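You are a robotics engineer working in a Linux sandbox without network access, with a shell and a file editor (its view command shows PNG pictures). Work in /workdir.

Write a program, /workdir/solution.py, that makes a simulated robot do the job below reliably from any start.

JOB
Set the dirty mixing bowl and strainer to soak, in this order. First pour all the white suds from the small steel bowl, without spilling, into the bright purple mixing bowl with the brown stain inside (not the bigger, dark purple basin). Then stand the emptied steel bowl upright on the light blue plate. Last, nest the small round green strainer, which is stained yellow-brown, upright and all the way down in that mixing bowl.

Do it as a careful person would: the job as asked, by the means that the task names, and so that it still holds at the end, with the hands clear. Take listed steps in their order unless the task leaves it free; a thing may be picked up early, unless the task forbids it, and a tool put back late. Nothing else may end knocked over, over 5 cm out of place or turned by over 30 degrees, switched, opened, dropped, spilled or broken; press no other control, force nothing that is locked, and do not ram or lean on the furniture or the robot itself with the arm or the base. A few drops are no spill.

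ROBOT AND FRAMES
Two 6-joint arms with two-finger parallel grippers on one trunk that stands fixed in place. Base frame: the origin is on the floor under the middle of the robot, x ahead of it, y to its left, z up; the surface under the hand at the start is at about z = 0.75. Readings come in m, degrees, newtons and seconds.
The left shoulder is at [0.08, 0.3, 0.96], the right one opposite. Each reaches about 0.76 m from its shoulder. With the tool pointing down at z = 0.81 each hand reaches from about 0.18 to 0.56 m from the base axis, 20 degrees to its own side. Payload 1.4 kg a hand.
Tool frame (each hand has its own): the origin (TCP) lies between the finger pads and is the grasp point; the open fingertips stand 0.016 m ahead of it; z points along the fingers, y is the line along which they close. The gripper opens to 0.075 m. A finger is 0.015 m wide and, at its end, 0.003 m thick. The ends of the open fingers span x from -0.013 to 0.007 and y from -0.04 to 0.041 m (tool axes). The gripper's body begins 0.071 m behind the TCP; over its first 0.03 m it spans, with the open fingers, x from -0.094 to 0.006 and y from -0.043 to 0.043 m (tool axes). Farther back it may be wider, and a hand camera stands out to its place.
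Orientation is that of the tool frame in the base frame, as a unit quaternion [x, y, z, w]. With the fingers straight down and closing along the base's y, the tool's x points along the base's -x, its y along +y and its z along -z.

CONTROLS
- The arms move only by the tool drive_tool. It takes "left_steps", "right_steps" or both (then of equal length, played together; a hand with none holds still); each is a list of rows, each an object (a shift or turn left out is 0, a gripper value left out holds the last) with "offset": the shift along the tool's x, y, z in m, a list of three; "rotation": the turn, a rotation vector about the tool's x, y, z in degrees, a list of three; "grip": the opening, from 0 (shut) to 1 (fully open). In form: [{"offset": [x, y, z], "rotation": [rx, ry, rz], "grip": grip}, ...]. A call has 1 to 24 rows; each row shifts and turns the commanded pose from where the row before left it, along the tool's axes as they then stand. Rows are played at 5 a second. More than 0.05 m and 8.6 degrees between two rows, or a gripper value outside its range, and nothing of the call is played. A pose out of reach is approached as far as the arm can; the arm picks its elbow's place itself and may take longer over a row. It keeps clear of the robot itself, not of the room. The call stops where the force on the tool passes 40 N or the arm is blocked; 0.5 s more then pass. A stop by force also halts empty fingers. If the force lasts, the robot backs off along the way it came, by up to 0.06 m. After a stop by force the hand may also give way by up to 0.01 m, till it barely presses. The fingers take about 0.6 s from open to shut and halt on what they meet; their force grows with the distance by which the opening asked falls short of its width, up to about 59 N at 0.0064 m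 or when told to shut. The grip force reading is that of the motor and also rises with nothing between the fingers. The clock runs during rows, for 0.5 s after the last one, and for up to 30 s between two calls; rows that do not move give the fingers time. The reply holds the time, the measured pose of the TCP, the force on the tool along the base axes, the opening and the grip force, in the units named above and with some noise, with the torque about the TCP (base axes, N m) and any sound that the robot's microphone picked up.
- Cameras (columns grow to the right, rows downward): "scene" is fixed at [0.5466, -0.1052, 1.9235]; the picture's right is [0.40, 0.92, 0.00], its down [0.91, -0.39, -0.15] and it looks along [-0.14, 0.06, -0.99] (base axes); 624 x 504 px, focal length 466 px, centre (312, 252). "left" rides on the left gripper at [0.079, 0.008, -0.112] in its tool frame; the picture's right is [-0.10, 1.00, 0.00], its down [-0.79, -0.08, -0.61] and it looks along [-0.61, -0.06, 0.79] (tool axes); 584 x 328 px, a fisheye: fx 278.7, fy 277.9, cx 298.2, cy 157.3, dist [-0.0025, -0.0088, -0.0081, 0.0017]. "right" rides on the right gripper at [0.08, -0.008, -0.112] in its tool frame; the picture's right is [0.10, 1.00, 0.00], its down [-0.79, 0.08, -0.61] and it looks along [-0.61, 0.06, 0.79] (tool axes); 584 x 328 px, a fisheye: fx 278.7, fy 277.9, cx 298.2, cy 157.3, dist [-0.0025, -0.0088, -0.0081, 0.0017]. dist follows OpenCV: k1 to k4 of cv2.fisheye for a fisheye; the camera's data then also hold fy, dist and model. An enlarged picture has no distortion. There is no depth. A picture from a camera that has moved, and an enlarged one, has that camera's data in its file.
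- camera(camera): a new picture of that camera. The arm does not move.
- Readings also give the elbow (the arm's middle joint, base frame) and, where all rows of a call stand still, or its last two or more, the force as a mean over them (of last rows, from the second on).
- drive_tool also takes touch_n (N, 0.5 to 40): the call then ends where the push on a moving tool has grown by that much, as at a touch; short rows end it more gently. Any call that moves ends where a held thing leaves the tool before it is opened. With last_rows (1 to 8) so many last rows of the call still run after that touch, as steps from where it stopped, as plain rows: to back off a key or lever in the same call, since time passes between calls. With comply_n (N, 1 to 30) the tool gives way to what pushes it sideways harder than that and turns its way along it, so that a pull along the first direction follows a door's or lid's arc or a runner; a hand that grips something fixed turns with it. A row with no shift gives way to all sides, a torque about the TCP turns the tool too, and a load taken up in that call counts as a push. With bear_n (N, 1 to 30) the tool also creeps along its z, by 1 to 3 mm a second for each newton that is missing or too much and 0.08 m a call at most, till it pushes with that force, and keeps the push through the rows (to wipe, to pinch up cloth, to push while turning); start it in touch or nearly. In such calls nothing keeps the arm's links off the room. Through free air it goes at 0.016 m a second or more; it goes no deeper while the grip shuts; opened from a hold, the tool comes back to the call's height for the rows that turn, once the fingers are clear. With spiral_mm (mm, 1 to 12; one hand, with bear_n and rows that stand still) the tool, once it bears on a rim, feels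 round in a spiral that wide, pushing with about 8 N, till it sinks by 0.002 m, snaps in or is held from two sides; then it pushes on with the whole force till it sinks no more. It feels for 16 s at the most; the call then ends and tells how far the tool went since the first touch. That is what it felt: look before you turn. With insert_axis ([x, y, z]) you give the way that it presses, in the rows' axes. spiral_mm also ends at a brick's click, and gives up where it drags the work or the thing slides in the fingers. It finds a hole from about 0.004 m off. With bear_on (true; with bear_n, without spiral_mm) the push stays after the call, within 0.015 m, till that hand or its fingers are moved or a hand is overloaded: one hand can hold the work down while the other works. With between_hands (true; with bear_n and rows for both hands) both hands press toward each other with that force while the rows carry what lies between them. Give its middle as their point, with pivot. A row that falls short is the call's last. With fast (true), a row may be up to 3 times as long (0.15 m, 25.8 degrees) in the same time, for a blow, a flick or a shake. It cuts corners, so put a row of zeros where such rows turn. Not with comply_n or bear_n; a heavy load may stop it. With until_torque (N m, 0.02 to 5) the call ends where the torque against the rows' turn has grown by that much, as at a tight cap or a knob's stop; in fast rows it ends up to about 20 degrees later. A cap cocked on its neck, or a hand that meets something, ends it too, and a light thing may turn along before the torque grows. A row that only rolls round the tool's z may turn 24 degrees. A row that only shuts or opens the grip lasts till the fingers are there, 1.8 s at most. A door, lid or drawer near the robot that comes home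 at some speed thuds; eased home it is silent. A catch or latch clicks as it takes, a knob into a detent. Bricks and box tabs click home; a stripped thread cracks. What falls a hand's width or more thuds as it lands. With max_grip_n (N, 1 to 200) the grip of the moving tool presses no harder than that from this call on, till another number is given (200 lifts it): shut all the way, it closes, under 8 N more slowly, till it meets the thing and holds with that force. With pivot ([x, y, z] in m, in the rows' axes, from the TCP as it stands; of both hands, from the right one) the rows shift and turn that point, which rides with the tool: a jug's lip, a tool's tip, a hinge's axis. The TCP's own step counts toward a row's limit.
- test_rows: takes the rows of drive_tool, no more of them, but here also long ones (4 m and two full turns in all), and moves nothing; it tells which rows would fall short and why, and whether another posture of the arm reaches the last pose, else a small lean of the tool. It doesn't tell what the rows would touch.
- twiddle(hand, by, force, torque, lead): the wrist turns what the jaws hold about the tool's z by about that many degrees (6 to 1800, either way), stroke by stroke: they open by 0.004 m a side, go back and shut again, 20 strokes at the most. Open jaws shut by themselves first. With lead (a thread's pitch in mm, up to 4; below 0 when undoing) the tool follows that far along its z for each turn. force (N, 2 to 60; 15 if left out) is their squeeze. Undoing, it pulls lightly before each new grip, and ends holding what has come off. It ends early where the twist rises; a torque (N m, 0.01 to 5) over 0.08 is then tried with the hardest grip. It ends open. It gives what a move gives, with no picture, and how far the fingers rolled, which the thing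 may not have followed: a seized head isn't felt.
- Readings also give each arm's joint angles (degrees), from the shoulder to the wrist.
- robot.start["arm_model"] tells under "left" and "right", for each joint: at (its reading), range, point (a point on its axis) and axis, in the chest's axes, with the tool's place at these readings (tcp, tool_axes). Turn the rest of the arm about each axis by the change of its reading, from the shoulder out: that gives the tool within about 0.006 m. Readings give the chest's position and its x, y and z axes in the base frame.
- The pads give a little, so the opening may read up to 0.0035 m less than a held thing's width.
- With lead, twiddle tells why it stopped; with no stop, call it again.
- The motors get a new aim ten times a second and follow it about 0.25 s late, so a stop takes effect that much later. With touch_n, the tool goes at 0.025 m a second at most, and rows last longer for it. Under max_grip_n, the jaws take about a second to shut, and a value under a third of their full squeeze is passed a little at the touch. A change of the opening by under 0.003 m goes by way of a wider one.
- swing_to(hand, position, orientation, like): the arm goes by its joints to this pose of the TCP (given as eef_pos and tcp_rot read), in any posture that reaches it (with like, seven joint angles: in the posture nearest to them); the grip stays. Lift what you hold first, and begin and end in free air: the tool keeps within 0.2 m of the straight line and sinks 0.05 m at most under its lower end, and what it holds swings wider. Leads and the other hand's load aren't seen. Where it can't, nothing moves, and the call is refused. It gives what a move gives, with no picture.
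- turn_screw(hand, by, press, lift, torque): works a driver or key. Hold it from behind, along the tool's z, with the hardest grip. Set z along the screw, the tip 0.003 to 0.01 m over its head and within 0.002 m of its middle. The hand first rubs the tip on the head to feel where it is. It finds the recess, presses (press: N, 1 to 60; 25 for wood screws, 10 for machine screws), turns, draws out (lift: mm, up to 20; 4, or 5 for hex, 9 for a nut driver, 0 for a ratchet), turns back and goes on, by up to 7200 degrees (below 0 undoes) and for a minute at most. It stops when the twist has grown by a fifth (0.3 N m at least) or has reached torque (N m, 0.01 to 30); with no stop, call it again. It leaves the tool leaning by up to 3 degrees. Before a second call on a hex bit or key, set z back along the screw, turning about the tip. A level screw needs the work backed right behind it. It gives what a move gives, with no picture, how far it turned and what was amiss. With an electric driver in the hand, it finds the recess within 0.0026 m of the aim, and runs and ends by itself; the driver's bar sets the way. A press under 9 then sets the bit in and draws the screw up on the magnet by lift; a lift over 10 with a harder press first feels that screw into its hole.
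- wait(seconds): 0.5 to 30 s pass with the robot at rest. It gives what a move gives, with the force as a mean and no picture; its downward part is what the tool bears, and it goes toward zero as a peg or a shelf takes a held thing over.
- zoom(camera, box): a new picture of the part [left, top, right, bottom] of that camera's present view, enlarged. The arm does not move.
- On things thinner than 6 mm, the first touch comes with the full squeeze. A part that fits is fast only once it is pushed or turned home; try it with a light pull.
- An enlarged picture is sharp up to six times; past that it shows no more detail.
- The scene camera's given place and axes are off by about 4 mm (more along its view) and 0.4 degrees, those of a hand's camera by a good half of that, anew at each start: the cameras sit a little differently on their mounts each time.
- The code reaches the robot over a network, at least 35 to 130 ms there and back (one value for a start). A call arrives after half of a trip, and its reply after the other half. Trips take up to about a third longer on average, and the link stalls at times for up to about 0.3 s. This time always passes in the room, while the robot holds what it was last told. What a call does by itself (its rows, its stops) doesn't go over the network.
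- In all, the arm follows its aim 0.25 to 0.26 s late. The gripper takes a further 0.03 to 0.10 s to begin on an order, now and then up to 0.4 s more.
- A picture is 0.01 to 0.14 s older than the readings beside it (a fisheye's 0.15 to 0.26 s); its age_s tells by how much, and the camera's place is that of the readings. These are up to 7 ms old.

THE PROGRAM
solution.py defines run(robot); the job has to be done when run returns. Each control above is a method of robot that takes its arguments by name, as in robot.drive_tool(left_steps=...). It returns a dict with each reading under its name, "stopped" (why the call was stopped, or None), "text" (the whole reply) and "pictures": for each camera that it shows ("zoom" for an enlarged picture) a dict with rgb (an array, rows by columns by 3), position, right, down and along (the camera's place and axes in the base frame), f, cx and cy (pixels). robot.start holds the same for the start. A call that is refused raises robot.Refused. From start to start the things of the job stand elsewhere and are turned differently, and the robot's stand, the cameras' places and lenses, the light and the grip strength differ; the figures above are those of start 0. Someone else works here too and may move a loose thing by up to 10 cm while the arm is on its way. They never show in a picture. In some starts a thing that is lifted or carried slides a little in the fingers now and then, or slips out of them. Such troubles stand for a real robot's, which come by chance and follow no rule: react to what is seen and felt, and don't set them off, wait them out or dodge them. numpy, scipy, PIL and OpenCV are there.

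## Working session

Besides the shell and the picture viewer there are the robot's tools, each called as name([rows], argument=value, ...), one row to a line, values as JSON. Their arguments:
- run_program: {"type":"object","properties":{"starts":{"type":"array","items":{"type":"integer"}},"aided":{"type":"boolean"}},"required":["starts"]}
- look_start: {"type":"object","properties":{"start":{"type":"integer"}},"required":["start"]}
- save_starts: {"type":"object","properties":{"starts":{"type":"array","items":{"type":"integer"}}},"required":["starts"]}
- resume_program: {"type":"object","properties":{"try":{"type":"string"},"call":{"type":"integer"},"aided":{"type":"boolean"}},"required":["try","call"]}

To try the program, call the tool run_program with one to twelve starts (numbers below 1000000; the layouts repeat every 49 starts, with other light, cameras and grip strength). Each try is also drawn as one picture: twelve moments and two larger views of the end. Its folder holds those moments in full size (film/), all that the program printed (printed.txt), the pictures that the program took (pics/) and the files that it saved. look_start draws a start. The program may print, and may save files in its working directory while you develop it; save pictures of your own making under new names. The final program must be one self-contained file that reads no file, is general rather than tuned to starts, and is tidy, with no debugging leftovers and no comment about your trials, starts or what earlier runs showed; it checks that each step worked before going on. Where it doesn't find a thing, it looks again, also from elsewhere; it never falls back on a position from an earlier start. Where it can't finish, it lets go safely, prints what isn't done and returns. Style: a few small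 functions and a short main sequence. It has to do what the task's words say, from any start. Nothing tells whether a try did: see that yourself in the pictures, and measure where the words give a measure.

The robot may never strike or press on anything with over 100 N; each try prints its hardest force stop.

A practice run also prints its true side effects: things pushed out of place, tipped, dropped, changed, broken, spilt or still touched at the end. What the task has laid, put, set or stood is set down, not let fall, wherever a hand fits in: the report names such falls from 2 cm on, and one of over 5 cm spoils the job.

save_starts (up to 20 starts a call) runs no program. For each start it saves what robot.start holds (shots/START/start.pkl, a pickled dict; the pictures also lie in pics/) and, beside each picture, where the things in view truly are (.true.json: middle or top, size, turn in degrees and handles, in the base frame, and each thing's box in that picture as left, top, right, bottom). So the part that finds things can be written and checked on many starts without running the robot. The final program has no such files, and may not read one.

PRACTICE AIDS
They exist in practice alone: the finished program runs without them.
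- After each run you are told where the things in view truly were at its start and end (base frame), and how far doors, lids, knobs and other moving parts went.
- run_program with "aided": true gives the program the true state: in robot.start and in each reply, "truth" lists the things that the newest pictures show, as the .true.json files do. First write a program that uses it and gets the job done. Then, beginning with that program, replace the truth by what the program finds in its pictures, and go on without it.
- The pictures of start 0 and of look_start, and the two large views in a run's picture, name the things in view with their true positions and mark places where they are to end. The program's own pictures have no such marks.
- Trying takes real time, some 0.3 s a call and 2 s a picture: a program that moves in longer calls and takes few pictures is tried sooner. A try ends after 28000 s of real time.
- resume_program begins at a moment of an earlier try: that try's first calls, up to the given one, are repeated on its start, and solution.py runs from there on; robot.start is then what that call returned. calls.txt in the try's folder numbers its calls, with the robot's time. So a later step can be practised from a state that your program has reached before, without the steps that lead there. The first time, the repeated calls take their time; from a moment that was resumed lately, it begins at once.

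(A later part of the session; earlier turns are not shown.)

```bash
cd /workdir; cat build.sh; cat src/a_geometry.py src/b_motion.py
```

```text
#!/bin/bash
cd /workdir; cat src/a_geometry.py src/b_motion.py src/c_vision.py src/d_plan.py src/e_job.py > core.py
if [ "$1" = clean ]; then cp core.py solution.py; else cat core.py exp/dbg.py > solution.py; fi
python3 -c "import ast;ast.parse(open('solution.py').read())" && wc -l core.py
"""Pour the suds into the mixing bowl, stand the steel bowl on the plate, nest the strainer.

Poses are 4 x 4 matrices in the base frame, often stacked in arrays. A dish's frame lies in the
middle of its rim with z up; a "hold" is the pose of the tool in the frame of the dish it pinches.
"""
from collections import namedtuple

import cv2
import numpy as np
from scipy.spatial.transform import Rotation, Slerp

Dish = namedtuple("Dish", "name radius foot height lean")
STEEL = Dish("steel bowl", 0.052, 0.038, 0.047, 17)
MIXING = Dish("mixing bowl", 0.107, 0.058, 0.097, 24)
PLATE = Dish("plate", 0.115, 0.068, 0.031, 55)
STRAINER = Dish("strainer", 0.088, 0.053, 0.084, 22)

COUNTER = 0.75
SIDE = {"left": 1, "right": -1}
X, Y, Z = range(3)
inv = np.linalg.inv


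# ---------------------------------------------------------------- the arm's geometry

UPPER_ARM, FOREARM, FOREARM_CRANK = 0.264, 0.2522, 13.76
JOINT_LOW = np.array([-140, -88, 14, -88, -88, -118])
JOINT_HIGH = np.array([140, 118, 175, 88, 88, 118])
BEAM_MIDDLE, BEAM_HALF = np.array([0.06, 0, 0.86]), np.array([0.12, 0.42, 0.035])


def shift(x=0.0, y=0.0, z=0.0):
    offset = np.stack(np.broadcast_arrays(x, y, z), -1)
    pose = np.tile(np.eye(4), offset.shape[:-1] + (1, 1))
    pose[..., :3, 3] = offset
    return pose


def turn(axis, degrees):
    angle, i, j = np.radians(degrees), (axis + 1) % 3, (axis + 2) % 3
    pose = np.tile(np.eye(4), np.shape(angle) + (1, 1))
    pose[..., i, i] = pose[..., j, j] = np.cos(angle)
    pose[..., j, i], pose[..., i, j] = np.sin(angle), -np.sin(angle)
    return pose


def carried(pose, points):
    """The points (n x 3), given in the frames `pose`, in the outer frame."""
    return points @ np.swapaxes(pose[..., :3, :3], -1, -2) + pose[..., None, :3, 3]


def shoulder(hand):
    return shift(0.06, 0.3 * SIDE[hand], 0.96)


WRIST_TO_TOOL = shift(0.1663, 0, -0.044) @ turn(Y, 90)


def tool_pose(hand, joints):
    swivel, lift, elbow, pitch, yaw, roll = np.moveaxis(np.asarray(joints, float), -1, 0)
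    return (shoulder(hand) @ turn(Z, swivel) @ shift(0.02) @ turn(Y, lift) @ shift(z=UPPER_ARM)
            @ turn(Y, elbow - 90) @ shift(0.245, 0, 0.06) @ turn(Y, pitch) @ shift(0.074)
            @ turn(Z, yaw) @ turn(X, roll) @ WRIST_TO_TOOL)


def joints_for(hand, pose):
    """Joint angles for tool poses, and how many metres of reach are to spare."""
    wrist = inv(shoulder(hand)) @ pose @ inv(WRIST_TO_TOOL)
    swivel = np.degrees(np.arctan2(wrist[..., 1, 3], wrist[..., 0, 3]))
    wrist = turn(Z, -swivel) @ wrist
    slope = np.arctan2(-wrist[..., 2, 0], wrist[..., 0, 0])
    yaw = np.arcsin(np.clip(wrist[..., 1, 0], -1, 1))
    roll = np.arctan2(-wrist[..., 1, 2], wrist[..., 1, 1])
    out = wrist[..., 0, 3] - 0.02 - 0.074 * np.cos(slope)
    up = wrist[..., 2, 3] + 0.074 * np.sin(slope)
    span = np.hypot(out, up)
    bend = np.arccos(np.clip((span**2 - UPPER_ARM**2 - FOREARM**2) / (2 * UPPER_ARM * FOREARM), -1, 1))
    lift = np.arctan2(out, up) - np.arctan2(FOREARM * np.sin(bend), UPPER_ARM + FOREARM * np.cos(bend))
    lift, elbow = np.degrees(lift), np.degrees(bend) + FOREARM_CRANK
    pitch = np.degrees(slope) - lift - elbow + 90
    joints = np.stack([swivel, lift, elbow, pitch, np.degrees(yaw), np.degrees(roll)], -1)
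    return joints, UPPER_ARM + FOREARM - span


def hand_balls(gap):
    """Balls (x, y, z, radius in the tool frame) that cover the fingers, gripper and camera."""
    finger = [(0, .002, .011, .006), (-.006, .005, -.004, .009), (-.008, .008, -.024, .013),
              (-.035, .008, -.038, .012), (-.002, .016, -.045, .014), (0, .026, -.061, .014),
              (-.035, .026, -.062, .014), (-.07, .026, -.063, .014)]
    body = [(x, y, -.085, .024) for x in (-.015, -.075) for y in (-.03, .03)]
    body += [(-.044, 0, -.12, .036), (-.044, 0, -.17, .048), (.04, 0, -.122, .012), (.087, 0, -.122, .025)]
    return np.array([(x, s * (y + gap / 2), z, r) for s in (1, -1) for x, y, z, r in finger] + body)


def dish_balls(dish):
    """Points on the rim, the wall and the foot of a dish, as balls in its frame."""
    around = np.radians(np.arange(0, 360, 30))
    return np.array([(r * np.cos(a), r * np.sin(a), z, 0) for a in around
                     for r, z in ((dish.radius, 0), ((dish.radius + dish.foot) / 2, -dish.height / 2),
                                  (dish.foot, -dish.height))])


def clearance(pose, balls, dishes, counter=True):
    """Least distance of the balls, riding on the poses, from the beam, dishes and counter."""
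    points = carried(pose, balls[:, :3])
    outside = np.abs(points - BEAM_MIDDLE) - BEAM_HALF
    distance = np.linalg.norm(np.maximum(outside, 0), axis=-1) + np.minimum(outside.max(-1), 0)
    height = points[..., 2] - COUNTER
    if counter:
        distance = np.minimum(distance, height)
    for dish, place in dishes.items():
        out = np.hypot(points[..., 0] - place[0], points[..., 1] - place[1]) - dish.foot
        flare = dish.radius - dish.foot
        along = np.clip((out * flare + height * dish.height) / (flare**2 + dish.height**2), 0, 1)
        distance = np.minimum(distance, np.hypot(out - along * flare, height - along * dish.height))
    return (distance - balls[:, 3]).min(-1)


def arm_room(hand, pose):
    """How far poses are from the arm's limits: 0 at a limit, 1 with ample room."""
    joints, spare = joints_for(hand, pose)
    to_limit = np.minimum(joints - JOINT_LOW, JOINT_HIGH - joints).min(-1)
    return np.minimum(np.where(spare > 0, to_limit / 12, 0), spare / 0.02)


def room(hand, pose, dishes, gap=0.0):
    """Like arm_room, but the hand must also keep clear of things."""
    return np.minimum(arm_room(hand, pose), clearance(pose, hand_balls(gap), dishes) / 0.02)


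# ---------------------------------------------------------------- moving the arms

class Mishap(Exception):
    """A step did not go as it should."""


def apart(a, b):
    """Distance (m) and angle (degrees) between poses."""
    step = inv(a) @ b
    cosine = (np.trace(step[..., :3, :3], axis1=-2, axis2=-1) - 1) / 2
    return np.linalg.norm(step[..., :3, 3], axis=-1), np.degrees(np.arccos(np.clip(cosine, -1, 1)))


def rows_along(path, speed, spin):
    """Rows for drive_tool that ease along a path at about `speed` m/s or `spin` degrees/s."""
    length, angle = apart(path[:-1], path[1:])
    effort = np.r_[0, np.cumsum(5 * np.maximum(length / speed, angle / spin) + 1e-6)]
    time = np.linspace(0, 1, int(1.4 * effort[-1]) + 3)
    eased = np.clip(time - 0.4 * np.sin(2 * np.pi * time) / (2 * np.pi), 0, 1) * effort[-1]
    poses = shift(*(np.interp(eased, effort, path[:, axis, 3]) for axis in range(3)))
    poses[:, :3, :3] = Slerp(effort, Rotation.from_matrix(path[:, :3, :3]))(eased).as_matrix()
    return [{"offset": step[:3, 3].tolist(),
             "rotation": Rotation.from_matrix(step[:3, :3]).as_rotvec(degrees=True).tolist()}
            for step in inv(poses[:-1]) @ poses[1:]]


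def levelled(poses, hold):
    """The tool poses, turned just enough to keep the held dish upright."""
    up = (poses @ inv(hold))[..., :3, 2].reshape(-1, 3)
    righting = Rotation.from_quat(np.c_[up[:, 1], -up[:, 0], 0 * up[:, 0], 1 + up[:, 2]]).as_matrix()
    poses = poses.copy()
    poses[..., :3, :3] = righting.reshape(poses.shape[:-2] + (3, 3)) @ poses[..., :3, :3]
    return poses


class Arm:
    """One arm, with the dish that it holds and how."""

    def __init__(self, robot, hand):
        self.robot, self.hand = robot, hand
        self.dish = self.hold = None
        self.read(robot.start)

    def read(self, reply):
        self.pose = shift(*reply[f"{self.hand}_eef_pos"])
        self.pose[:3, :3] = Rotation.from_quat(reply[f"{self.hand}_tcp_rot"]).as_matrix()
        self.gap = reply[f"{self.hand}_finger_gap"]

    def drive(self, rows):
        for first in range(0, len(rows), 24):
            reply = self.robot.drive_tool(**{f"{self.hand}_steps": rows[first:first + 24]})
            self.read(reply)
            if self.dish and self.gap < 0.0007:
                name, self.dish = self.dish.name, None
                raise Mishap(f"the {name} is not in the {self.hand} hand")
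            if reply["stopped"]:
                raise Mishap(f"the {self.hand} arm was stopped: {reply['stopped']}")

    def follow(self, path, speed=0.2, spin=40):
        self.drive(rows_along(np.array([self.pose, *path]), speed, spin) + [{}])

    def move(self, goal, speed=0.08, tries=3):
        """Go straight to a pose, and make up for what the soft joints fall short."""
        for _ in range(tries):
            self.follow([goal], speed)
            distance, angle = apart(self.pose, goal)
            if distance < 0.0025 and angle < 2:
                break

    def open(self, gap):
        self.dish = None
        self.drive([{"grip": gap / 0.075}, {}])

    def shut(self, dish, hold):
        self.dish, self.hold = dish, hold
        self.drive([{"grip": 0}, {}])

    def balls(self):
        """The hand and its load as balls in the tool frame."""
        if not self.dish:
            return hand_balls(self.gap)
        load = dish_balls(self.dish)
        load[:, :3] = carried(inv(self.hold), load[:, :3])
        return np.vstack([hand_balls(0), load])

    def route(self, goal, dishes, level=False):
        """A path by the joints to a pose, arched so as to clear the dishes, and the room along it."""
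        start, end = joints_for(self.hand, np.array([self.pose, goal]))[0]
        part = np.linspace(0, 1, 41)[:, None]
        arch = np.sin(np.pi * part) ** 0.7 * [0, -1, 0, 0, 0, 0]
        paths = tool_pose(self.hand, [start + part * (end - start) + k * arch for k in (0, 4, 8, 14, 22, 32)])
        if level:
            paths[:, :-1] = levelled(paths[:, :-1], self.hold)
        free = np.minimum(arm_room(self.hand, paths), clearance(paths, self.balls(), dishes) / 0.025)
        best = np.argmax(np.minimum(free[:, 2:-2], 1).min(-1) + np.minimum(free, 1.5).mean(-1) - 0.02 * np.arange(6))
        return paths[best], free[best].min()
```

```bash
cd /workdir; cat src/c_vision.py src/d_plan.py
```

```text
# ---------------------------------------------------------------- seeing the dishes

HUES = {MIXING: (271, 24, 0.38), PLATE: (199, 12, 0.2), STRAINER: (85, 62, 0.2)}
RING = np.array([(np.cos(a), np.sin(a), 0) for a in np.radians(np.arange(0, 360, 6))])


def ramp(value, low, high):
    return np.clip((value - low) / (high - low), 0, 1)


def blurred(image, sigma):
    return cv2.GaussianBlur(image, (0, 0), sigma)


def slopes(image):
    return [cv2.Sobel(image, cv2.CV_32F, *order, scale=1 / 8) for order in ((1, 0), (0, 1))]


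class View:
    """One picture, white-balanced on the counter, in which rims of known size are sought."""

    def __init__(self, picture):
        self.camera = picture
        rgb = picture["rgb"].astype(np.float32) / 255
        value = rgb.max(-1)
        pale = (rgb.min(-1) > 0.7 * value) & (value >= np.percentile(value, 55))
        rgb = blurred(rgb / (np.median(rgb[pale], 0) if pale.any() else 1), 0.7)
        self.hue, self.saturation, self.value = cv2.split(cv2.cvtColor(rgb, cv2.COLOR_RGB2HSV))
        dx, dy = slopes(np.log(rgb + 0.1))
        energy = (dx * dx + dy * dy).mean(-1) + 0.035**2
        self.lines = np.dstack([(dx * dx - dy * dy).mean(-1), 2 * (dx * dy).mean(-1)]) / energy[..., None]

    def colour(self, dish):
        """How much each pixel looks like the dish's plastic, with small holes closed."""
        hue, width, saturation = HUES[dish]
        mask = (ramp(width - np.abs(self.hue - hue), 0, 5) * ramp(self.value, 0.1, 0.2)
                * ramp(self.saturation, saturation - 0.08, saturation + 0.08))
        return cv2.morphologyEx(mask, cv2.MORPH_CLOSE, np.ones((3, 3), np.uint8))

    def pixels(self, points):
        camera = self.camera
        axes = np.array([camera["right"], camera["down"], camera["along"]])
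        x, y, z = np.moveaxis((points - camera["position"]) @ axes.T, -1, 0)
        scale = 1 / np.maximum(z, 1e-3)
        if camera.get("model") == "fisheye":
            off_axis = np.hypot(x, y) + 1e-9
            angle = np.minimum(np.arctan2(off_axis, z), 1.5)
            scale = angle * np.polyval([*camera["dist"][::-1], 1], angle**2) / off_axis
        return camera["cx"] + camera["f"] * scale * x, camera["cy"] + camera.get("fy", camera["f"]) * scale * y

    def sample(self, image, u, v):
        """The image's values at the pixels, 0 outside of it."""
        padded = cv2.copyMakeBorder(image, 1, 1, 1, 1, cv2.BORDER_CONSTANT)
        return padded[np.clip(v + 1, 0, image.shape[0] + 1).astype(int),
                      np.clip(u + 1, 0, image.shape[1] + 1).astype(int)]

    def rim_match(self, dish, poses, blur, ring=RING):
        """For each pose of a dish, from 0 to about 1, how well the picture shows its rim there."""
        u, v = self.pixels(carried(poses, ring * (dish.radius - 0.0015)))
        nx, ny = np.roll(v, 1, -1) - np.roll(v, -1, -1), np.roll(u, -1, -1) - np.roll(u, 1, -1)
        outward = np.sign((nx * u + ny * v).sum(-1, keepdims=True)) / (np.hypot(nx, ny) + 1e-9)
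        nx, ny = nx * outward, ny * outward
        line = self.sample(blurred(self.lines, blur), u, v) * np.sqrt(1 + (blur / 2.2)**2)
        match = line[..., 0] * (nx * nx - ny * ny) + line[..., 1] * 2 * nx * ny
        if dish in HUES:
            u, v = self.pixels(carried(poses, ring * dish.radius))
            step = self.sample(np.dstack(slopes(blurred(self.colour(dish), blur))), u, v)
            match = 0.3 * match - 0.7 * 2.5 * np.hypot(blur, 0.8) * (step[..., 0] * nx + step[..., 1] * ny)
        sight = self.camera["position"] - poses[:, :3, 3]
        openness = (sight * poses[:, :3, 2]).sum(-1) / np.linalg.norm(sight, axis=-1)
        return match.mean(-1) * ramp(openness, -0.05, 0.2)

    def fit(self, dish, guess, pivot, spread):
        """Best pose near a guess, and its match. `spread`: likely shifts (m) and tilts (degrees)."""
        random = np.random.default_rng(0)
        pivot = shift(*carried(inv(guess), pivot[None])[0])

        def posed(errors):
            x, y, z, roll, pitch = (errors * spread).T
            return guess @ pivot @ shift(x, y, z) @ turn(X, roll) @ turn(Y, pitch) @ inv(pivot)

        errors = random.normal(size=(5000, 5)) * 1.2
        for blur, keep in ((6, 60), (4, 40), (3, 30), (2, 20), (1.5, 15), (1.5, 10), (1.5, 6), (1.5, 1)):
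            match = self.rim_match(dish, posed(errors), blur)
            best = np.argsort(0.006 * (errors**2).sum(1) - match)[:keep]
            errors, match = errors[best], match[best]
            if keep > 1:
                parents = errors[random.integers(keep, size=(3, 1200))]
                noise = random.normal(size=(1200, 5)) * random.random((1200, 1)) * 0.07 * blur
                mix = (parents[1] - parents[2]) * random.random((1200, 1)) * (random.random((1200, 1)) < 0.6)
                errors = np.vstack([errors, parents[0] + mix + noise])
        return posed(errors)[0], match[0]

    def search(self, dish, spots):
        """The pose of a dish that stands on the counter near one of the spots, and its match."""
        poses = shift(*spots.T, COUNTER + dish.height)
        blur = 2.0 if self.camera.get("model") != "fisheye" else 5.0
        match = self.rim_match(dish, poses, blur, RING[::3])
        best = np.argsort(-match)[:400]
        poses, match = poses[best], match[best]
        if dish is STEEL:
            def around(image, radius):
                return self.sample(image, *self.pixels(carried(poses, RING * radius))).mean(-1)
            match -= around(self.colour(MIXING) + self.colour(STRAINER), 0.065)
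            match -= around(ramp(self.saturation, 0.2, 0.4), 0.035) + around(ramp(self.value, 0.45, 0.25), 0.015) / 2
        guess = poses[np.argmax(match)]
        return self.fit(dish, guess, guess[:3, 3], np.array([0.005, 0.005, 0.001, 0.5, 0.5]))


# ---------------------------------------------------------------- choosing holds and poses

YAWS = turn(Z, np.arange(0, 360, 10))
PINCH_DEPTH = {STEEL: 0.010, STRAINER: 0.002}
PINCH_SLANTS = {STEEL: (32, 22, 42), STRAINER: (15, 0, 30)}
OPENING = 0.045
POUR_TILTS = np.linspace(0, 100, 21)
HAND_OVER = shift(0.45, 0, 0.97)


def without(dishes, *left_out):
    return {dish: place for dish, place in dishes.items() if dish not in left_out}


def standing(dish, place):
    return shift(place[0], place[1], COUNTER + dish.height)


def merit(score):
    """A room score, where room beyond what is ample counts for little."""
    return np.minimum(score, 0.8) + 0.06 * np.minimum(score, 3)


def best_of(score):
    index = np.unravel_index(np.argmax(score), score.shape)
    return score[index], index


def holds_for(dish, hand):
    """Ways to pinch a dish's wall, with the fingers slanted along it, and a penalty for each."""
    wall = shift(dish.radius - 0.002) @ turn(Y, 180 + dish.lean) @ shift(z=PINCH_DEPTH[dish])
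    holds = [wall @ turn(Z, 90 * side * SIDE[hand]) @ turn(Y, -slant)
             for side in (1, -1) for slant in PINCH_SLANTS[dish]]
    crosswise = 0.25 if dish is STEEL else 0
    return np.array(holds), np.array([0, 0.08, 0.12] * 2) + np.repeat([0, crosswise], 3)


def seat(dish, base):
    """Where a dish is let go, in the frame of the one that it goes on or into."""
    above_floor = 0.007 if base is MIXING else 0
    return shift(z=0.004 + above_floor + dish.height - base.height)


def placings(hand, dish, base, holds, dishes):
    """Tool poses (holds x yaws) that seat a dish on its base, and their merits."""
    poses = standing(base, dishes[base]) @ seat(dish, base) @ YAWS @ holds[:, None]
    others = without(dishes, dish, base)
    score = np.minimum.reduce([room(hand, poses, others, 0.03), room(hand, poses @ shift(z=-0.05), others, 0.03),
                               room(hand, shift(z=base.height + 0.03) @ poses, others)])
    return poses, merit(score) + 0.03 * np.minimum(arm_room(hand, poses), 3)


def pours(hand, holds, dishes, tilts):
    """Tool paths (holds x yaws x lips x tilts) that tip the steel bowl about its lip, and their merits."""
    lips = np.array([180, 150, 210, 120, 240])
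    height = MIXING.height + np.interp(tilts, [0, 25, 60, 90], [0.078, 0.06, 0.03, 0.022])
    tipping = shift(-0.008, 0, COUNTER + height) @ turn(Y, tilts) @ shift(-STEEL.radius)
    paths = shift(*dishes[MIXING]) @ YAWS[:, None, None] @ tipping @ turn(Z, lips)[:, None] @ holds[:, None, None, None]
    score = room(hand, paths, without(dishes, STEEL)).min(-1)
    return paths, merit(score) - 0.001 * np.abs(lips - 180)


def grasps(hand, dish, holds, dishes, may_tip):
    """Tool poses (holds x yaws x tips, in the dish's frame) to take a standing dish, and their merits.

    To reach farther, the hand may come in flatter than the wall: shutting then tips the dish up.
    """
    tips = np.array([0, 10, 20, 30, 40] if may_tip else [0])
    grasp = YAWS[:, None] @ shift(dish.radius) @ turn(Y, tips) @ shift(-dish.radius) @ holds[:, None, None]
    poses, others = standing(dish, dishes[dish]) @ grasp, without(dishes, dish)
    body = hand_balls(OPENING)
    body = body[body[:, 2] < -0.03]
    score = np.minimum.reduce([np.minimum(arm_room(hand, step), clearance(step, body, others) / 0.025)
                               for step in (poses, poses @ shift(z=-0.06))])
    return grasp, np.minimum(score, 1.2) + 0.06 * np.minimum(score, 3) - 0.4 - 0.006 * tips


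def plan_grasp(dish, dishes, purpose, may_tip):
    """The hand, hold and grasp that suit both taking a dish and what `purpose` rates."""
    options = []
    for hand in SIDE:
        holds, penalty = holds_for(dish, hand)
        grasp, taking = grasps(hand, dish, holds, dishes, may_tip)
        if taking.max() > -0.4:
            later = purpose(hand, holds)[:, None, None]
            score, index = best_of(np.minimum(taking, later) + 0.3 * (taking + later) - penalty[:, None, None])
            options.append((score, hand, holds[index[0]], grasp[index], min(taking[index] + 0.4, later[index[0], 0, 0])))
    if not options or max(options, key=lambda option: option[0])[-1] <= 0:
        raise Mishap(f"no hand can get at the {dish.name}")
    return max(options, key=lambda option: option[0])[1:4]


def plan_hand_over(giver, hold, taker, dishes):
    """The steel bowl's pose between the hands, and the taker's hold on the opposite wall."""
    holds, penalty = holds_for(STEEL, taker)
    bowls = HAND_OVER @ YAWS
    taking = bowls @ turn(Z, 180) @ holds[:, None]
    score = np.minimum(arm_room(giver, bowls @ hold), arm_room(taker, taking))
    later = placings(taker, STEEL, PLATE, holds, dishes)[1].max(-1)
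    _, (which, yaw) = best_of(np.minimum(merit(score), later[:, None]) + 0.05 * score - penalty[:, None])
    return bowls[yaw], holds[which]
```

```bash
cd /workdir; cat src/e_job.py exp/dbg.py; ls; ls tools runs
```

```text
# ---------------------------------------------------------------- keeping track of the counter

SPOTS = np.mgrid[-0.1:0.95:0.006, -0.7:0.7:0.006].reshape(2, -1).T
CLEAR_MATCH = {STEEL: 0.5, MIXING: 0.4, PLATE: 0.33, STRAINER: 0.4}
FIRST_SIGHT = np.array([0.012, 0.012, 0.008, 3.5, 3.5])
NEXT_SIGHT = np.array([0.005, 0.005, 0.004, 1.5, 1.5])
SLIDE = np.array([0.003, 0.006, 0.005, 6, 4])


class Bench:
    """The robot, its arms, and where the standing dishes were last seen."""

    def __init__(self, robot):
        self.robot = robot
        self.arms = {hand: Arm(robot, hand) for hand in SIDE}
        self.dishes = {}

    def view(self, camera):
        return View(self.robot.camera(camera=camera)["pictures"][camera])

    def holder(self, dish):
        return next((arm for arm in self.arms.values() if arm.dish is dish), None)

    def note(self, view, dishes):
        """Note where the dishes stand in a view; return those that it does not show."""
        unseen = []
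        for dish in dishes:
            pose, match = view.search(dish, SPOTS)
            if match > CLEAR_MATCH[dish]:
                self.dishes[dish] = pose[:2, 3]
            else:
                unseen.append(dish)
        return unseen

    def loose(self):
        return [dish for dish in (STEEL, MIXING, PLATE, STRAINER) if not self.holder(dish)]

    def park(self, arm, swivel=0):
        """Fold an empty arm back, out of the scene camera's way."""
        goal = tool_pose(arm.hand, [swivel * SIDE[arm.hand], -55, 140, 45, 0, 0])
        if not arm.dish and apart(arm.pose, goal)[0] > 0.03:
            arm.follow(arm.route(goal, self.dishes)[0])

    def survey(self, *needed):
        """Find the needed dishes: from above with the arms aside, else with the hands' cameras."""
        for swivel in (0, 50, 100):
            for arm in self.arms.values():
                self.park(arm, swivel)
            unseen = self.note(self.view("scene"), self.loose())
            needed = [dish for dish in needed if dish in unseen]
            if not needed:
                return
        for arm in self.arms.values():
            for swivel in (60, 20, -20, -60) if not arm.dish else ():
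                arm.follow(arm.route(tool_pose(arm.hand, [swivel * SIDE[arm.hand], -10, 105, 80, 0, 0]), self.dishes)[0])
                needed = self.note(self.view(arm.hand), needed)
                if not needed:
                    return self.park(arm)
            self.park(arm)
        raise Mishap(f"the {needed[0].name} is not to be seen")

    def check_unmoved(self):
        """Look from above, and complain if a dish is no longer where the plan took it to be."""
        before = dict(self.dishes)
        self.note(self.view("scene"), self.loose())
        for dish, place in before.items():
            if np.linalg.norm(self.dishes[dish] - place) > 0.02:
                raise Mishap(f"the {dish.name} has been moved")

    def sight(self, arm, view, dish, guess, spread, least):
        """A dish's pose as this hand sees it, which takes out the errors of the arm's readings."""
        pose, match = view.fit(dish, guess, arm.pose[:3, 3], spread)
        if match < least:
            raise Mishap(f"the {arm.hand} hand does not see the {dish.name} where it should be")
        return pose

    def check_hold(self, arm):
        """Measure anew how the dish lies in the fingers; return the view."""
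        view = self.view(arm.hand)
        pose, match = view.fit(arm.dish, arm.pose @ inv(arm.hold), arm.pose[:3, 3], SLIDE)
        if match > 0.35:
            hold = inv(pose) @ arm.pose
            arm.hold = turn(Z, -np.degrees(np.arctan2(hold[1, 3], hold[0, 3]))) @ hold
        return view


# ---------------------------------------------------------------- handling a dish

def pinch(bench, arm, dish, pose, grasp, hold):
    """From in front of a dish, steer the open fingers onto its wall by the hand's camera and shut them."""
    planned, spread = pose @ grasp, FIRST_SIGHT
    for back in (0.035, 0, 0):
        pose, spread = bench.sight(arm, bench.view(arm.hand), dish, pose, spread, 0.42), NEXT_SIGHT
        goal = pose @ grasp
        if arm_room(arm.hand, goal) < 0.5:
            goal[:3, :3] = planned[:3, :3]
        if apart(arm.pose, goal)[0] < 0.004:
            break
        arm.move(goal @ shift(z=-back), 0.06)
    if apart(arm.pose, goal)[0] > 0.008:
        raise Mishap(f"the fingers did not get to the {dish.name}")
    arm.shut(dish, hold)


def rise(bench, arm, height):
    """Go up, leaning away from whatever is in the way."""
    leans = np.array([(0, 0)] + [(r * x, r * y) for r in (0.3, 0.6) for x, y, _ in RING[::5]])
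    steps = height * np.array([0.3, 0.65, 1])
    paths = shift(leans[:, :1] * steps, leans[:, 1:] * steps, steps) @ arm.pose
    free = np.minimum(arm_room(arm.hand, paths) * 2, clearance(paths, arm.balls(), bench.dishes, False) / 0.025)
    score = np.minimum(free, 1).mean(-1) + np.minimum(free, 1).min(-1) - 0.2 * np.hypot(*leans.T)
    arm.follow(paths[np.argmax(score)], 0.08)


def take(bench, dish, purpose, may_tip=True):
    """Have a dish in hand, lifted above the others; return the arm that holds it."""
    arm = bench.holder(dish)
    if arm:
        return arm
    hand, hold, grasp = plan_grasp(dish, bench.dishes, purpose, may_tip)
    arm, pose = bench.arms[hand], standing(dish, bench.dishes[dish])
    arm.open(OPENING)
    arm.follow(arm.route(shift(z=0.02) @ pose @ grasp @ shift(z=-0.06), bench.dishes)[0])
    bench.check_unmoved()
    pinch(bench, arm, dish, pose, grasp, hold)
    del bench.dishes[dish]
    rise(bench, arm, 0.035)
    bench.check_hold(arm)
    rise(bench, arm, 0.095)
    bench.check_hold(arm)
    return arm


def hand_over(bench, giver):
    """Pass the steel bowl to the other hand; return that arm."""
    taker = next(arm for arm in bench.arms.values() if arm is not giver)
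    bowl, hold = plan_hand_over(giver.hand, giver.hold, taker.hand, bench.dishes)
    giver.follow(giver.route(bowl @ giver.hold, bench.dishes)[0])
    bench.check_hold(giver)
    bowl, grasp = giver.pose @ inv(giver.hold), turn(Z, 180) @ hold
    taker.open(0.04)
    taker.follow(taker.route(bowl @ grasp @ shift(z=-0.075), bench.dishes)[0])
    pinch(bench, taker, STEEL, bowl, grasp, hold)
    giver.open(0.03)
    giver.follow([giver.pose @ shift(z=-0.07)], 0.08)
    bench.park(giver)
    bench.check_hold(taker)
    return taker


def set_down(bench, arm, base, heights):
    """Lower the held dish onto its base by the hand's camera, let go and draw back."""
    dish = arm.dish
    poses, score = placings(arm.hand, dish, base, arm.hold[None], bench.dishes)
    yaw = np.argmax(score[0])
    if score[0, yaw] <= 0:
        raise Mishap(f"the {arm.hand} hand cannot get at the {base.name}")
    arm.follow(arm.route(shift(z=base.height + 0.035) @ poses[0, yaw], bench.dishes)[0])
    bench.check_unmoved()
    pose, spread = standing(base, bench.dishes[base]), FIRST_SIGHT
    for height in heights:
        view = bench.check_hold(arm)
        pose = bench.sight(arm, view, base, pose, spread, 0.1)
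        arm.move(pose @ seat(dish, base) @ shift(z=height) @ YAWS[yaw] @ arm.hold, 0.05, tries=2)
    gap = 0.008 if base is MIXING else 0.025
    arm.open(gap)
    arm.follow([pose @ shift(z=0.015) @ inv(pose) @ arm.pose @ shift(z=-0.035)], 0.04)
    view = bench.view(arm.hand)
    pose = bench.sight(arm, view, base, pose, NEXT_SIGHT, 0.1)
    seated = inv(pose) @ bench.sight(arm, view, dish, pose @ seat(dish, base), NEXT_SIGHT * 2, 0.1)
    print('seated', seated[:3, 3], np.degrees(seated[:2, 2]))
    rise(bench, arm, 0.05)


# ---------------------------------------------------------------- the job

def pour_suds(bench):
    bench.survey(*bench.loose())
    rate = lambda hand, holds: pours(hand, holds, bench.dishes, POUR_TILTS[::4])[1].max((1, 2))
    arm = take(bench, STEEL, rate, may_tip=False)
    paths, score = pours(arm.hand, arm.hold[None], bench.dishes, POUR_TILTS)
    paths, score = paths.reshape(-1, len(POUR_TILTS), 4, 4), score.ravel()
    options = []
    for index in np.argsort(-score)[:12]:
        carry, free = arm.route(paths[index, 0], bench.dishes, level=True)
        options.append((min(score[index], free) + score[index] - 0.001 * apart(arm.pose, paths[index, 0])[1], index, carry))
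    _, index, carry = max(options, key=lambda option: option[0])
    arm.follow(carry, 0.1, 30)
    bench.check_unmoved()
    bench.check_hold(arm)
    arm.follow(paths[index, :11], 0.06, 14)
    bench.check_hold(arm)
    arm.follow(paths[index, 11:], 0.06, 18)
    arm.read(bench.robot.wait(seconds=2))
    bench.check_hold(arm)
    arm.follow(paths[index, ::-1])


def stand_on_plate(bench):
    bench.survey(PLATE, *([] if bench.holder(STEEL) else [STEEL]))
    rate = lambda hand, holds: np.maximum(placings(hand, STEEL, PLATE, holds, bench.dishes)[1].max(-1), 0.5)
    arm = take(bench, STEEL, rate)
    if placings(arm.hand, STEEL, PLATE, arm.hold[None], bench.dishes)[1].max() < 0.8:
        arm = hand_over(bench, arm)
    set_down(bench, arm, PLATE, (0.03, 0.012, 0))


def nest_strainer(bench):
    bench.survey(MIXING, *([] if bench.holder(STRAINER) else [STRAINER]))
    rate = lambda hand, holds: placings(hand, STRAINER, MIXING, holds, bench.dishes)[1].max(-1)
    arm = take(bench, STRAINER, rate)
    set_down(bench, arm, MIXING, (0.07, 0.025, 0.01, 0))


def back_off(bench):
    for arm in bench.arms.values():
        if not arm.dish and clearance(arm.pose, arm.balls(), bench.dishes) < 0.06:
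            arm.open(max(arm.gap, 0.02))
            arm.follow([arm.pose @ shift(z=-0.04)], 0.08)
            rise(bench, arm, 0.04)


def run(robot):
    bench = Bench(robot)
    bench.note(View(robot.start["pictures"]["scene"]), bench.loose())
    for arm in bench.arms.values():
        rise(bench, arm, 0.05)
    for step in (pour_suds, stand_on_plate, nest_strainer):
        for _ in range(5):
            try:
                step(bench)
                break
            except Mishap as mishap:
                print(f"{step.__name__}: {mishap}")
                back_off(bench)
        else:
            print('not done')
            return
    bench.survey()


# ======== diagnostics (practice only)
import pickle, sys, traceback
np.set_printoptions(precision=3, suppress=True, linewidth=200)
_N = {'sauce bowl': 'steel', 'mixing bowl': 'mix', 'deep plate': 'plate', 'deep strainer': 'str'}
_LOG = []; _T = {}; _OUT = []; _S = {'t': 0, 'n': 0}
_print = print
def _w(s): _OUT.append(f"{_S['n']:3d} {_S['t']:6.1f} {s}")
def print(*a):
    s = ' '.join(str(x) for x in a); _w('## ' + s); _print(f"[{_S['t']:.0f}]", s)
def _who():
    f = sys._getframe(2); o = []
    while f:
        n = f.f_code.co_name
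        if f.f_code.co_filename == _who.__code__.co_filename and not n.startswith(('_', '<')) and n not in ('run', 'drive', 'follow', 'view'): o.append(n)
        f = f.f_back
    return '/'.join(o[::-1])
class _Robot:
    def __init__(s, r): s.r = r; s.start = r.start; s.Refused = r.Refused
    def __getattr__(s, name):
        def _call(**k):
            r = getattr(s.r, name)(**k); _S['n'] += 1; _S['t'] = r.get('clock', _S['t']); o = ''
            for t in r.get('truth', []):
                if t['name'] in _N:
                    v = (t['centre'], t['tilt'])
                    if _T.get(t['name']) != v: o += f" {_N[t['name']]}={v[0]}/{v[1]}"
                    _T[t['name']] = v
            if name == 'drive_tool':
                h = 'left' if 'left_steps' in k else 'right'
                p = shift(*r[h + '_eef_pos']); p[:3, :3] = Rotation.from_quat(r[h + '_tcp_rot']).as_matrix()
                extra = [l for l in r['text'].split('\n') if not l.startswith(('left', 'right', 'chest', 'clock'))]
                _w(f"{_who()} {h[0]} n={len(k[h + '_steps'])} p={p[:3, 3]} q={joints_for(h, p)[0].round().astype(int)} g={r[h + '_finger_gap']} F={np.linalg.norm(r[h + '_ft_force']):.0f}{o} {extra or ''}")
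                if extra: _print(f"[{_S['t']:.0f}]", _who(), extra)
            elif o: _w(f"{_who()} {name}{o}")
            return r
        return _call
_fit = View.fit
def _fit2(self, dish, guess, pivot, spread, *a, **k):
    T, m = _fit(self, dish, guess, pivot, spread, *a, **k)
    who = _who()
    if not hasattr(self, 'idx'): self.idx = len(_LOG); _LOG.append(dict(pic=self.camera, n=_S['n'], t=_S['t'], who=who, truth=dict(_T), fits=[]))
    _LOG[self.idx]['fits'].append(dict(dish=dish.name, guess=guess, pivot=pivot, spread=spread, pose=T, match=m, who=who))
    D = inv(guess) @ T; tcp = inv(T) @ np.r_[pivot, 1]
    if 'search' in who: _w(f"    {who.split('/')[-3]} {dish.name} {m:.2f} {T[:2, 3]}")
    else: _w(f"    #{self.idx} {who.split('/')[-1]} {dish.name} {m:.2f} d={(1000 * D[:3, 3]).round()} dn={np.degrees(D[:2, 2]).round()} n={np.degrees(T[:2, 2]).round()} tcp r={1000 * np.hypot(*tcp[:2]):.0f} z={1000 * tcp[2]:.0f}")
    return T, m
View.fit = _fit2
_run = run
def run(robot):
    try: _run(_Robot(robot))
    finally:
        pickle.dump(_LOG, open('log.pkl', 'wb')); open('trace.txt', 'w').write('\n'.join(_OUT) + '\n')
build.sh
core.py
exp
pics
runs
shots
solution.py
src
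start0
tools
view
runs:
004_start0
005_start0
006_start0

tools:
col.py
feas.py
feas2.py
feas3.py
kin0.py
lay.py
m2.py
mm.py
mont.py
r2.py
r3.py
rect.py
show.py
tab.py
vt.py
vt2.py
```

run_program(starts=[0,8,16], aided=true)

```text
start 0: the program crashed; ended at 0 s after 0 calls; force stops 0; side effects: none; picture: runs/007_start0/film.png
truly, at the start (base frame, m): sauce bowl middle [0.506, -0.24, 0.773], turned -48.0 degrees; mixing bowl middle [0.459, -0.01, 0.799], turned 101.0 degrees; deep plate middle [0.387, 0.318, 0.765], turned 80.0 degrees; deep strainer middle [0.726, -0.035, 0.792], turned 109.0 degrees; purple bowl top [0.459, -0.01, 0.754], turned 101.0 degrees; rinsing basin middle [0.425, 0.655, 0.803], turned -90.0 degrees
truly, at the end (base frame, m): sauce bowl middle [0.506, -0.24, 0.773], turned -48.0 degrees; mixing bowl middle [0.459, -0.01, 0.799], turned 101.0 degrees; deep plate middle [0.387, 0.318, 0.765], turned 80.0 degrees; deep strainer middle [0.726, -0.035, 0.792], turned 109.0 degrees; purple bowl top [0.459, -0.01, 0.754], turned 101.0 degrees; rinsing basin middle [0.425, 0.655, 0.803], turned -90.0 degrees
Traceback (most recent call last):
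  File "solution.py", line 730, in run
    try: _run(_Robot(robot))
         ~~~~^^^^^^^^^^^^^^^
  File "solution.py", line 665, in run
    bench.note(View(robot.start["pictures"]["scene"]), bench.loose())
    ~~~~~~~~~~^^^^^^^^^^^^^^^^^^^^^^^^^^^^^^^^^^^^^^^^^^^^^^^^^^^^^^^
  File "solution.py", line 468, in note
    pose, match = view.search(dish, SPOTS)
                  ~~~~~~~~~~~^^^^^^^^^^^^^
  File "solution.py", line 335, in search
    return self.fit(dish, guess, guess[:3, 3], np.array([0.005, 0.005, 0.001, 0.5, 0.5]))
           ~~~~~~~~^^^^^^^^^^^^^^^^^^^^^^^^^^^^^^^^^^^^^^^^^^^^^^^^^^^^^^^^^^^^^^^^^^^^^^
  File "solution.py", line 724, in _fit2
    if 'search' in who: _w(f"    {who.split('/')[-3]} {dish.name} {m:.2f} {T[:2, 3]}")
                                  ~~~~~~~~~~~~~~^^^^
IndexError: list index out of range

start 8: the program crashed; ended at 0 s after 0 calls; force stops 0; side effects: none; picture: runs/007_start8/film.png
truly, at the start (base frame, m): sauce bowl middle [0.584, -0.261, 0.773], turned -104.0 degrees; mixing bowl middle [0.521, -0.023, 0.799], turned 166.0 degrees; deep plate middle [0.573, 0.338, 0.765], turned 71.0 degrees; deep strainer middle [0.767, -0.035, 0.792], turned 86.0 degrees; purple bowl top [0.521, -0.023, 0.754], turned 166.0 degrees; rinsing basin middle [0.475, 0.655, 0.803], turned -90.0 degrees
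truly, at the end (base frame, m): sauce bowl middle [0.584, -0.261, 0.773], turned -104.0 degrees; mixing bowl middle [0.521, -0.023, 0.799], turned 166.0 degrees; deep plate middle [0.573, 0.338, 0.765], turned 71.0 degrees; deep strainer middle [0.767, -0.035, 0.792], turned 86.0 degrees; purple bowl top [0.521, -0.023, 0.754], turned 166.0 degrees; rinsing basin middle [0.475, 0.655, 0.803], turned -90.0 degrees
Traceback (most recent call last):
  File "solution.py", line 730, in run
    try: _run(_Robot(robot))
         ~~~~^^^^^^^^^^^^^^^
  File "solution.py", line 665, in run
    bench.note(View(robot.start["pictures"]["scene"]), bench.loose())
    ~~~~~~~~~~^^^^^^^^^^^^^^^^^^^^^^^^^^^^^^^^^^^^^^^^^^^^^^^^^^^^^^^
  File "solution.py", line 468, in note
    pose, match = view.search(dish, SPOTS)
                  ~~~~~~~~~~~^^^^^^^^^^^^^
  File "solution.py", line 335, in search
    return self.fit(dish, guess, guess[:3, 3], np.array([0.005, 0.005, 0.001, 0.5, 0.5]))
           ~~~~~~~~^^^^^^^^^^^^^^^^^^^^^^^^^^^^^^^^^^^^^^^^^^^^^^^^^^^^^^^^^^^^^^^^^^^^^^
  File "solution.py", line 724, in _fit2
    if 'search' in who: _w(f"    {who.split('/')[-3]} {dish.name} {m:.2f} {T[:2, 3]}")
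                                  ~~~~~~~~~~~~~~^^^^
IndexError: list index out of range

start 16: the program crashed; ended at 0 s after 0 calls; force stops 0; side effects: none; picture: runs/007_start16/film.png
truly, at the start (base frame, m): sauce bowl middle [0.438, 0.021, 0.773], turned -45.0 degrees; mixing bowl middle [0.293, 0.254, 0.799], turned -47.0 degrees; deep plate middle [0.058, 0.512, 0.765], turned 179.0 degrees; deep strainer middle [0.503, 0.465, 0.792], turned 146.0 degrees; purple bowl top [0.293, 0.254, 0.754], turned -47.0 degrees; scouring pad middle [0.636, 0.643, 0.761]
truly, at the end (base frame, m): sauce bowl middle [0.438, 0.021, 0.773], turned -45.0 degrees; mixing bowl middle [0.293, 0.254, 0.799], turned -47.0 degrees; deep plate middle [0.058, 0.512, 0.765], turned 179.0 degrees; deep strainer middle [0.503, 0.465, 0.792], turned 146.0 degrees; purple bowl top [0.293, 0.254, 0.754], turned -47.0 degrees; scouring pad middle [0.636, 0.643, 0.761]
Traceback (most recent call last):
  File "solution.py", line 730, in run
    try: _run(_Robot(robot))
         ~~~~^^^^^^^^^^^^^^^
  File "solution.py", line 665, in run
    bench.note(View(robot.start["pictures"]["scene"]), bench.loose())
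    ~~~~~~~~~~^^^^^^^^^^^^^^^^^^^^^^^^^^^^^^^^^^^^^^^^^^^^^^^^^^^^^^^
  File "solution.py", line 468, in note
    pose, match = view.search(dish, SPOTS)
                  ~~~~~~~~~~~^^^^^^^^^^^^^
  File "solution.py", line 335, in search
    return self.fit(dish, guess, guess[:3, 3], np.array([0.005, 0.005, 0.001, 0.5, 0.5]))
           ~~~~~~~~^^^^^^^^^^^^^^^^^^^^^^^^^^^^^^^^^^^^^^^^^^^^^^^^^^^^^^^^^^^^^^^^^^^^^^
  File "solution.py", line 724, in _fit2
    if 'search' in who: _w(f"    {who.split('/')[-3]} {dish.name} {m:.2f} {T[:2, 3]}")
                                  ~~~~~~~~~~~~~~^^^^
IndexError: list index out of range
```

```bash
cd /workdir; sed -i "s/{who.split('\/')\[-3\]} {dish.name}/{who} {dish.name}/" exp/dbg.py; ./build.sh
```

```text
679 core.py
```

run_program(starts=[0,8,16], aided=true)

```text
start 0: the program ran to its end; ended at 156 s after 101 calls; force stops 0; side effects: none; picture: runs/008_start0/film.png
truly, at the start (base frame, m): sauce bowl middle [0.506, -0.24, 0.773], turned -48.0 degrees; mixing bowl middle [0.459, -0.01, 0.799], turned 101.0 degrees; deep plate middle [0.387, 0.318, 0.765], turned 80.0 degrees; deep strainer middle [0.726, -0.035, 0.792], turned 109.0 degrees; purple bowl top [0.459, -0.01, 0.754], turned 101.0 degrees; rinsing basin middle [0.425, 0.655, 0.803], turned -90.0 degrees
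truly, at the end (base frame, m): sauce bowl middle [0.392, 0.327, 0.777], turned -54.0 degrees; mixing bowl middle [0.458, -0.009, 0.799], turned 102.0 degrees; deep plate middle [0.387, 0.318, 0.765], turned 80.0 degrees; deep strainer middle [0.458, -0.009, 0.796], turned 128.0 degrees; purple bowl top [0.458, -0.009, 0.754], turned 102.0 degrees
[97] seated [0.004 0.007 0.018] [-0.653  1.684]
[150] seated [ 0.001 -0.002 -0.007] [ 1.207 -0.572]

start 8: the program ran to its end; ended at 154 s after 94 calls; force stops 0; side effects: none; picture: runs/008_start8/film.png
truly, at the start (base frame, m): sauce bowl middle [0.584, -0.261, 0.773], turned -104.0 degrees; mixing bowl middle [0.521, -0.023, 0.799], turned 166.0 degrees; deep plate middle [0.573, 0.338, 0.765], turned 71.0 degrees; deep strainer middle [0.767, -0.035, 0.792], turned 86.0 degrees; purple bowl top [0.521, -0.023, 0.754], turned 166.0 degrees; rinsing basin middle [0.475, 0.655, 0.803], turned -90.0 degrees
truly, at the end (base frame, m): sauce bowl middle [0.571, 0.344, 0.777], turned -66.0 degrees; mixing bowl middle [0.517, -0.028, 0.799], turned 163.0 degrees; deep plate middle [0.573, 0.338, 0.765], turned 71.0 degrees; deep strainer middle [0.517, -0.029, 0.797], turned 85.0 degrees; purple bowl top [0.517, -0.028, 0.754], turned 163.0 degrees
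[98] seated [-0.004  0.006  0.021] [0.281 0.699]
[148] seated [ 0.002 -0.001 -0.006] [2.41  0.659]

start 16: the program ran to its end; ended at 149 s after 90 calls; force stops 0; side effects: none; picture: runs/008_start16/film.png
truly, at the start (base frame, m): sauce bowl middle [0.438, 0.021, 0.773], turned -45.0 degrees; mixing bowl middle [0.293, 0.254, 0.799], turned -47.0 degrees; deep plate middle [0.058, 0.512, 0.765], turned 179.0 degrees; deep strainer middle [0.503, 0.465, 0.792], turned 146.0 degrees; purple bowl top [0.293, 0.254, 0.754], turned -47.0 degrees; scouring pad middle [0.636, 0.643, 0.761]
truly, at the end (base frame, m): sauce bowl middle [0.064, 0.52, 0.777], turned 42.0 degrees; mixing bowl middle [0.29, 0.26, 0.799], turned -45.0 degrees; deep plate middle [0.058, 0.512, 0.765], turned 179.0 degrees; deep strainer middle [0.29, 0.26, 0.797], turned 80.0 degrees; purple bowl top [0.29, 0.26, 0.754], turned -45.0 degrees
[80] seated [0.002 0.005 0.029] [1.924 2.3  ]
[92] nest_strainer: the strainer has been moved
[144] seated [ 0.001  0.    -0.005] [ 0.451 -2.15 ]
```

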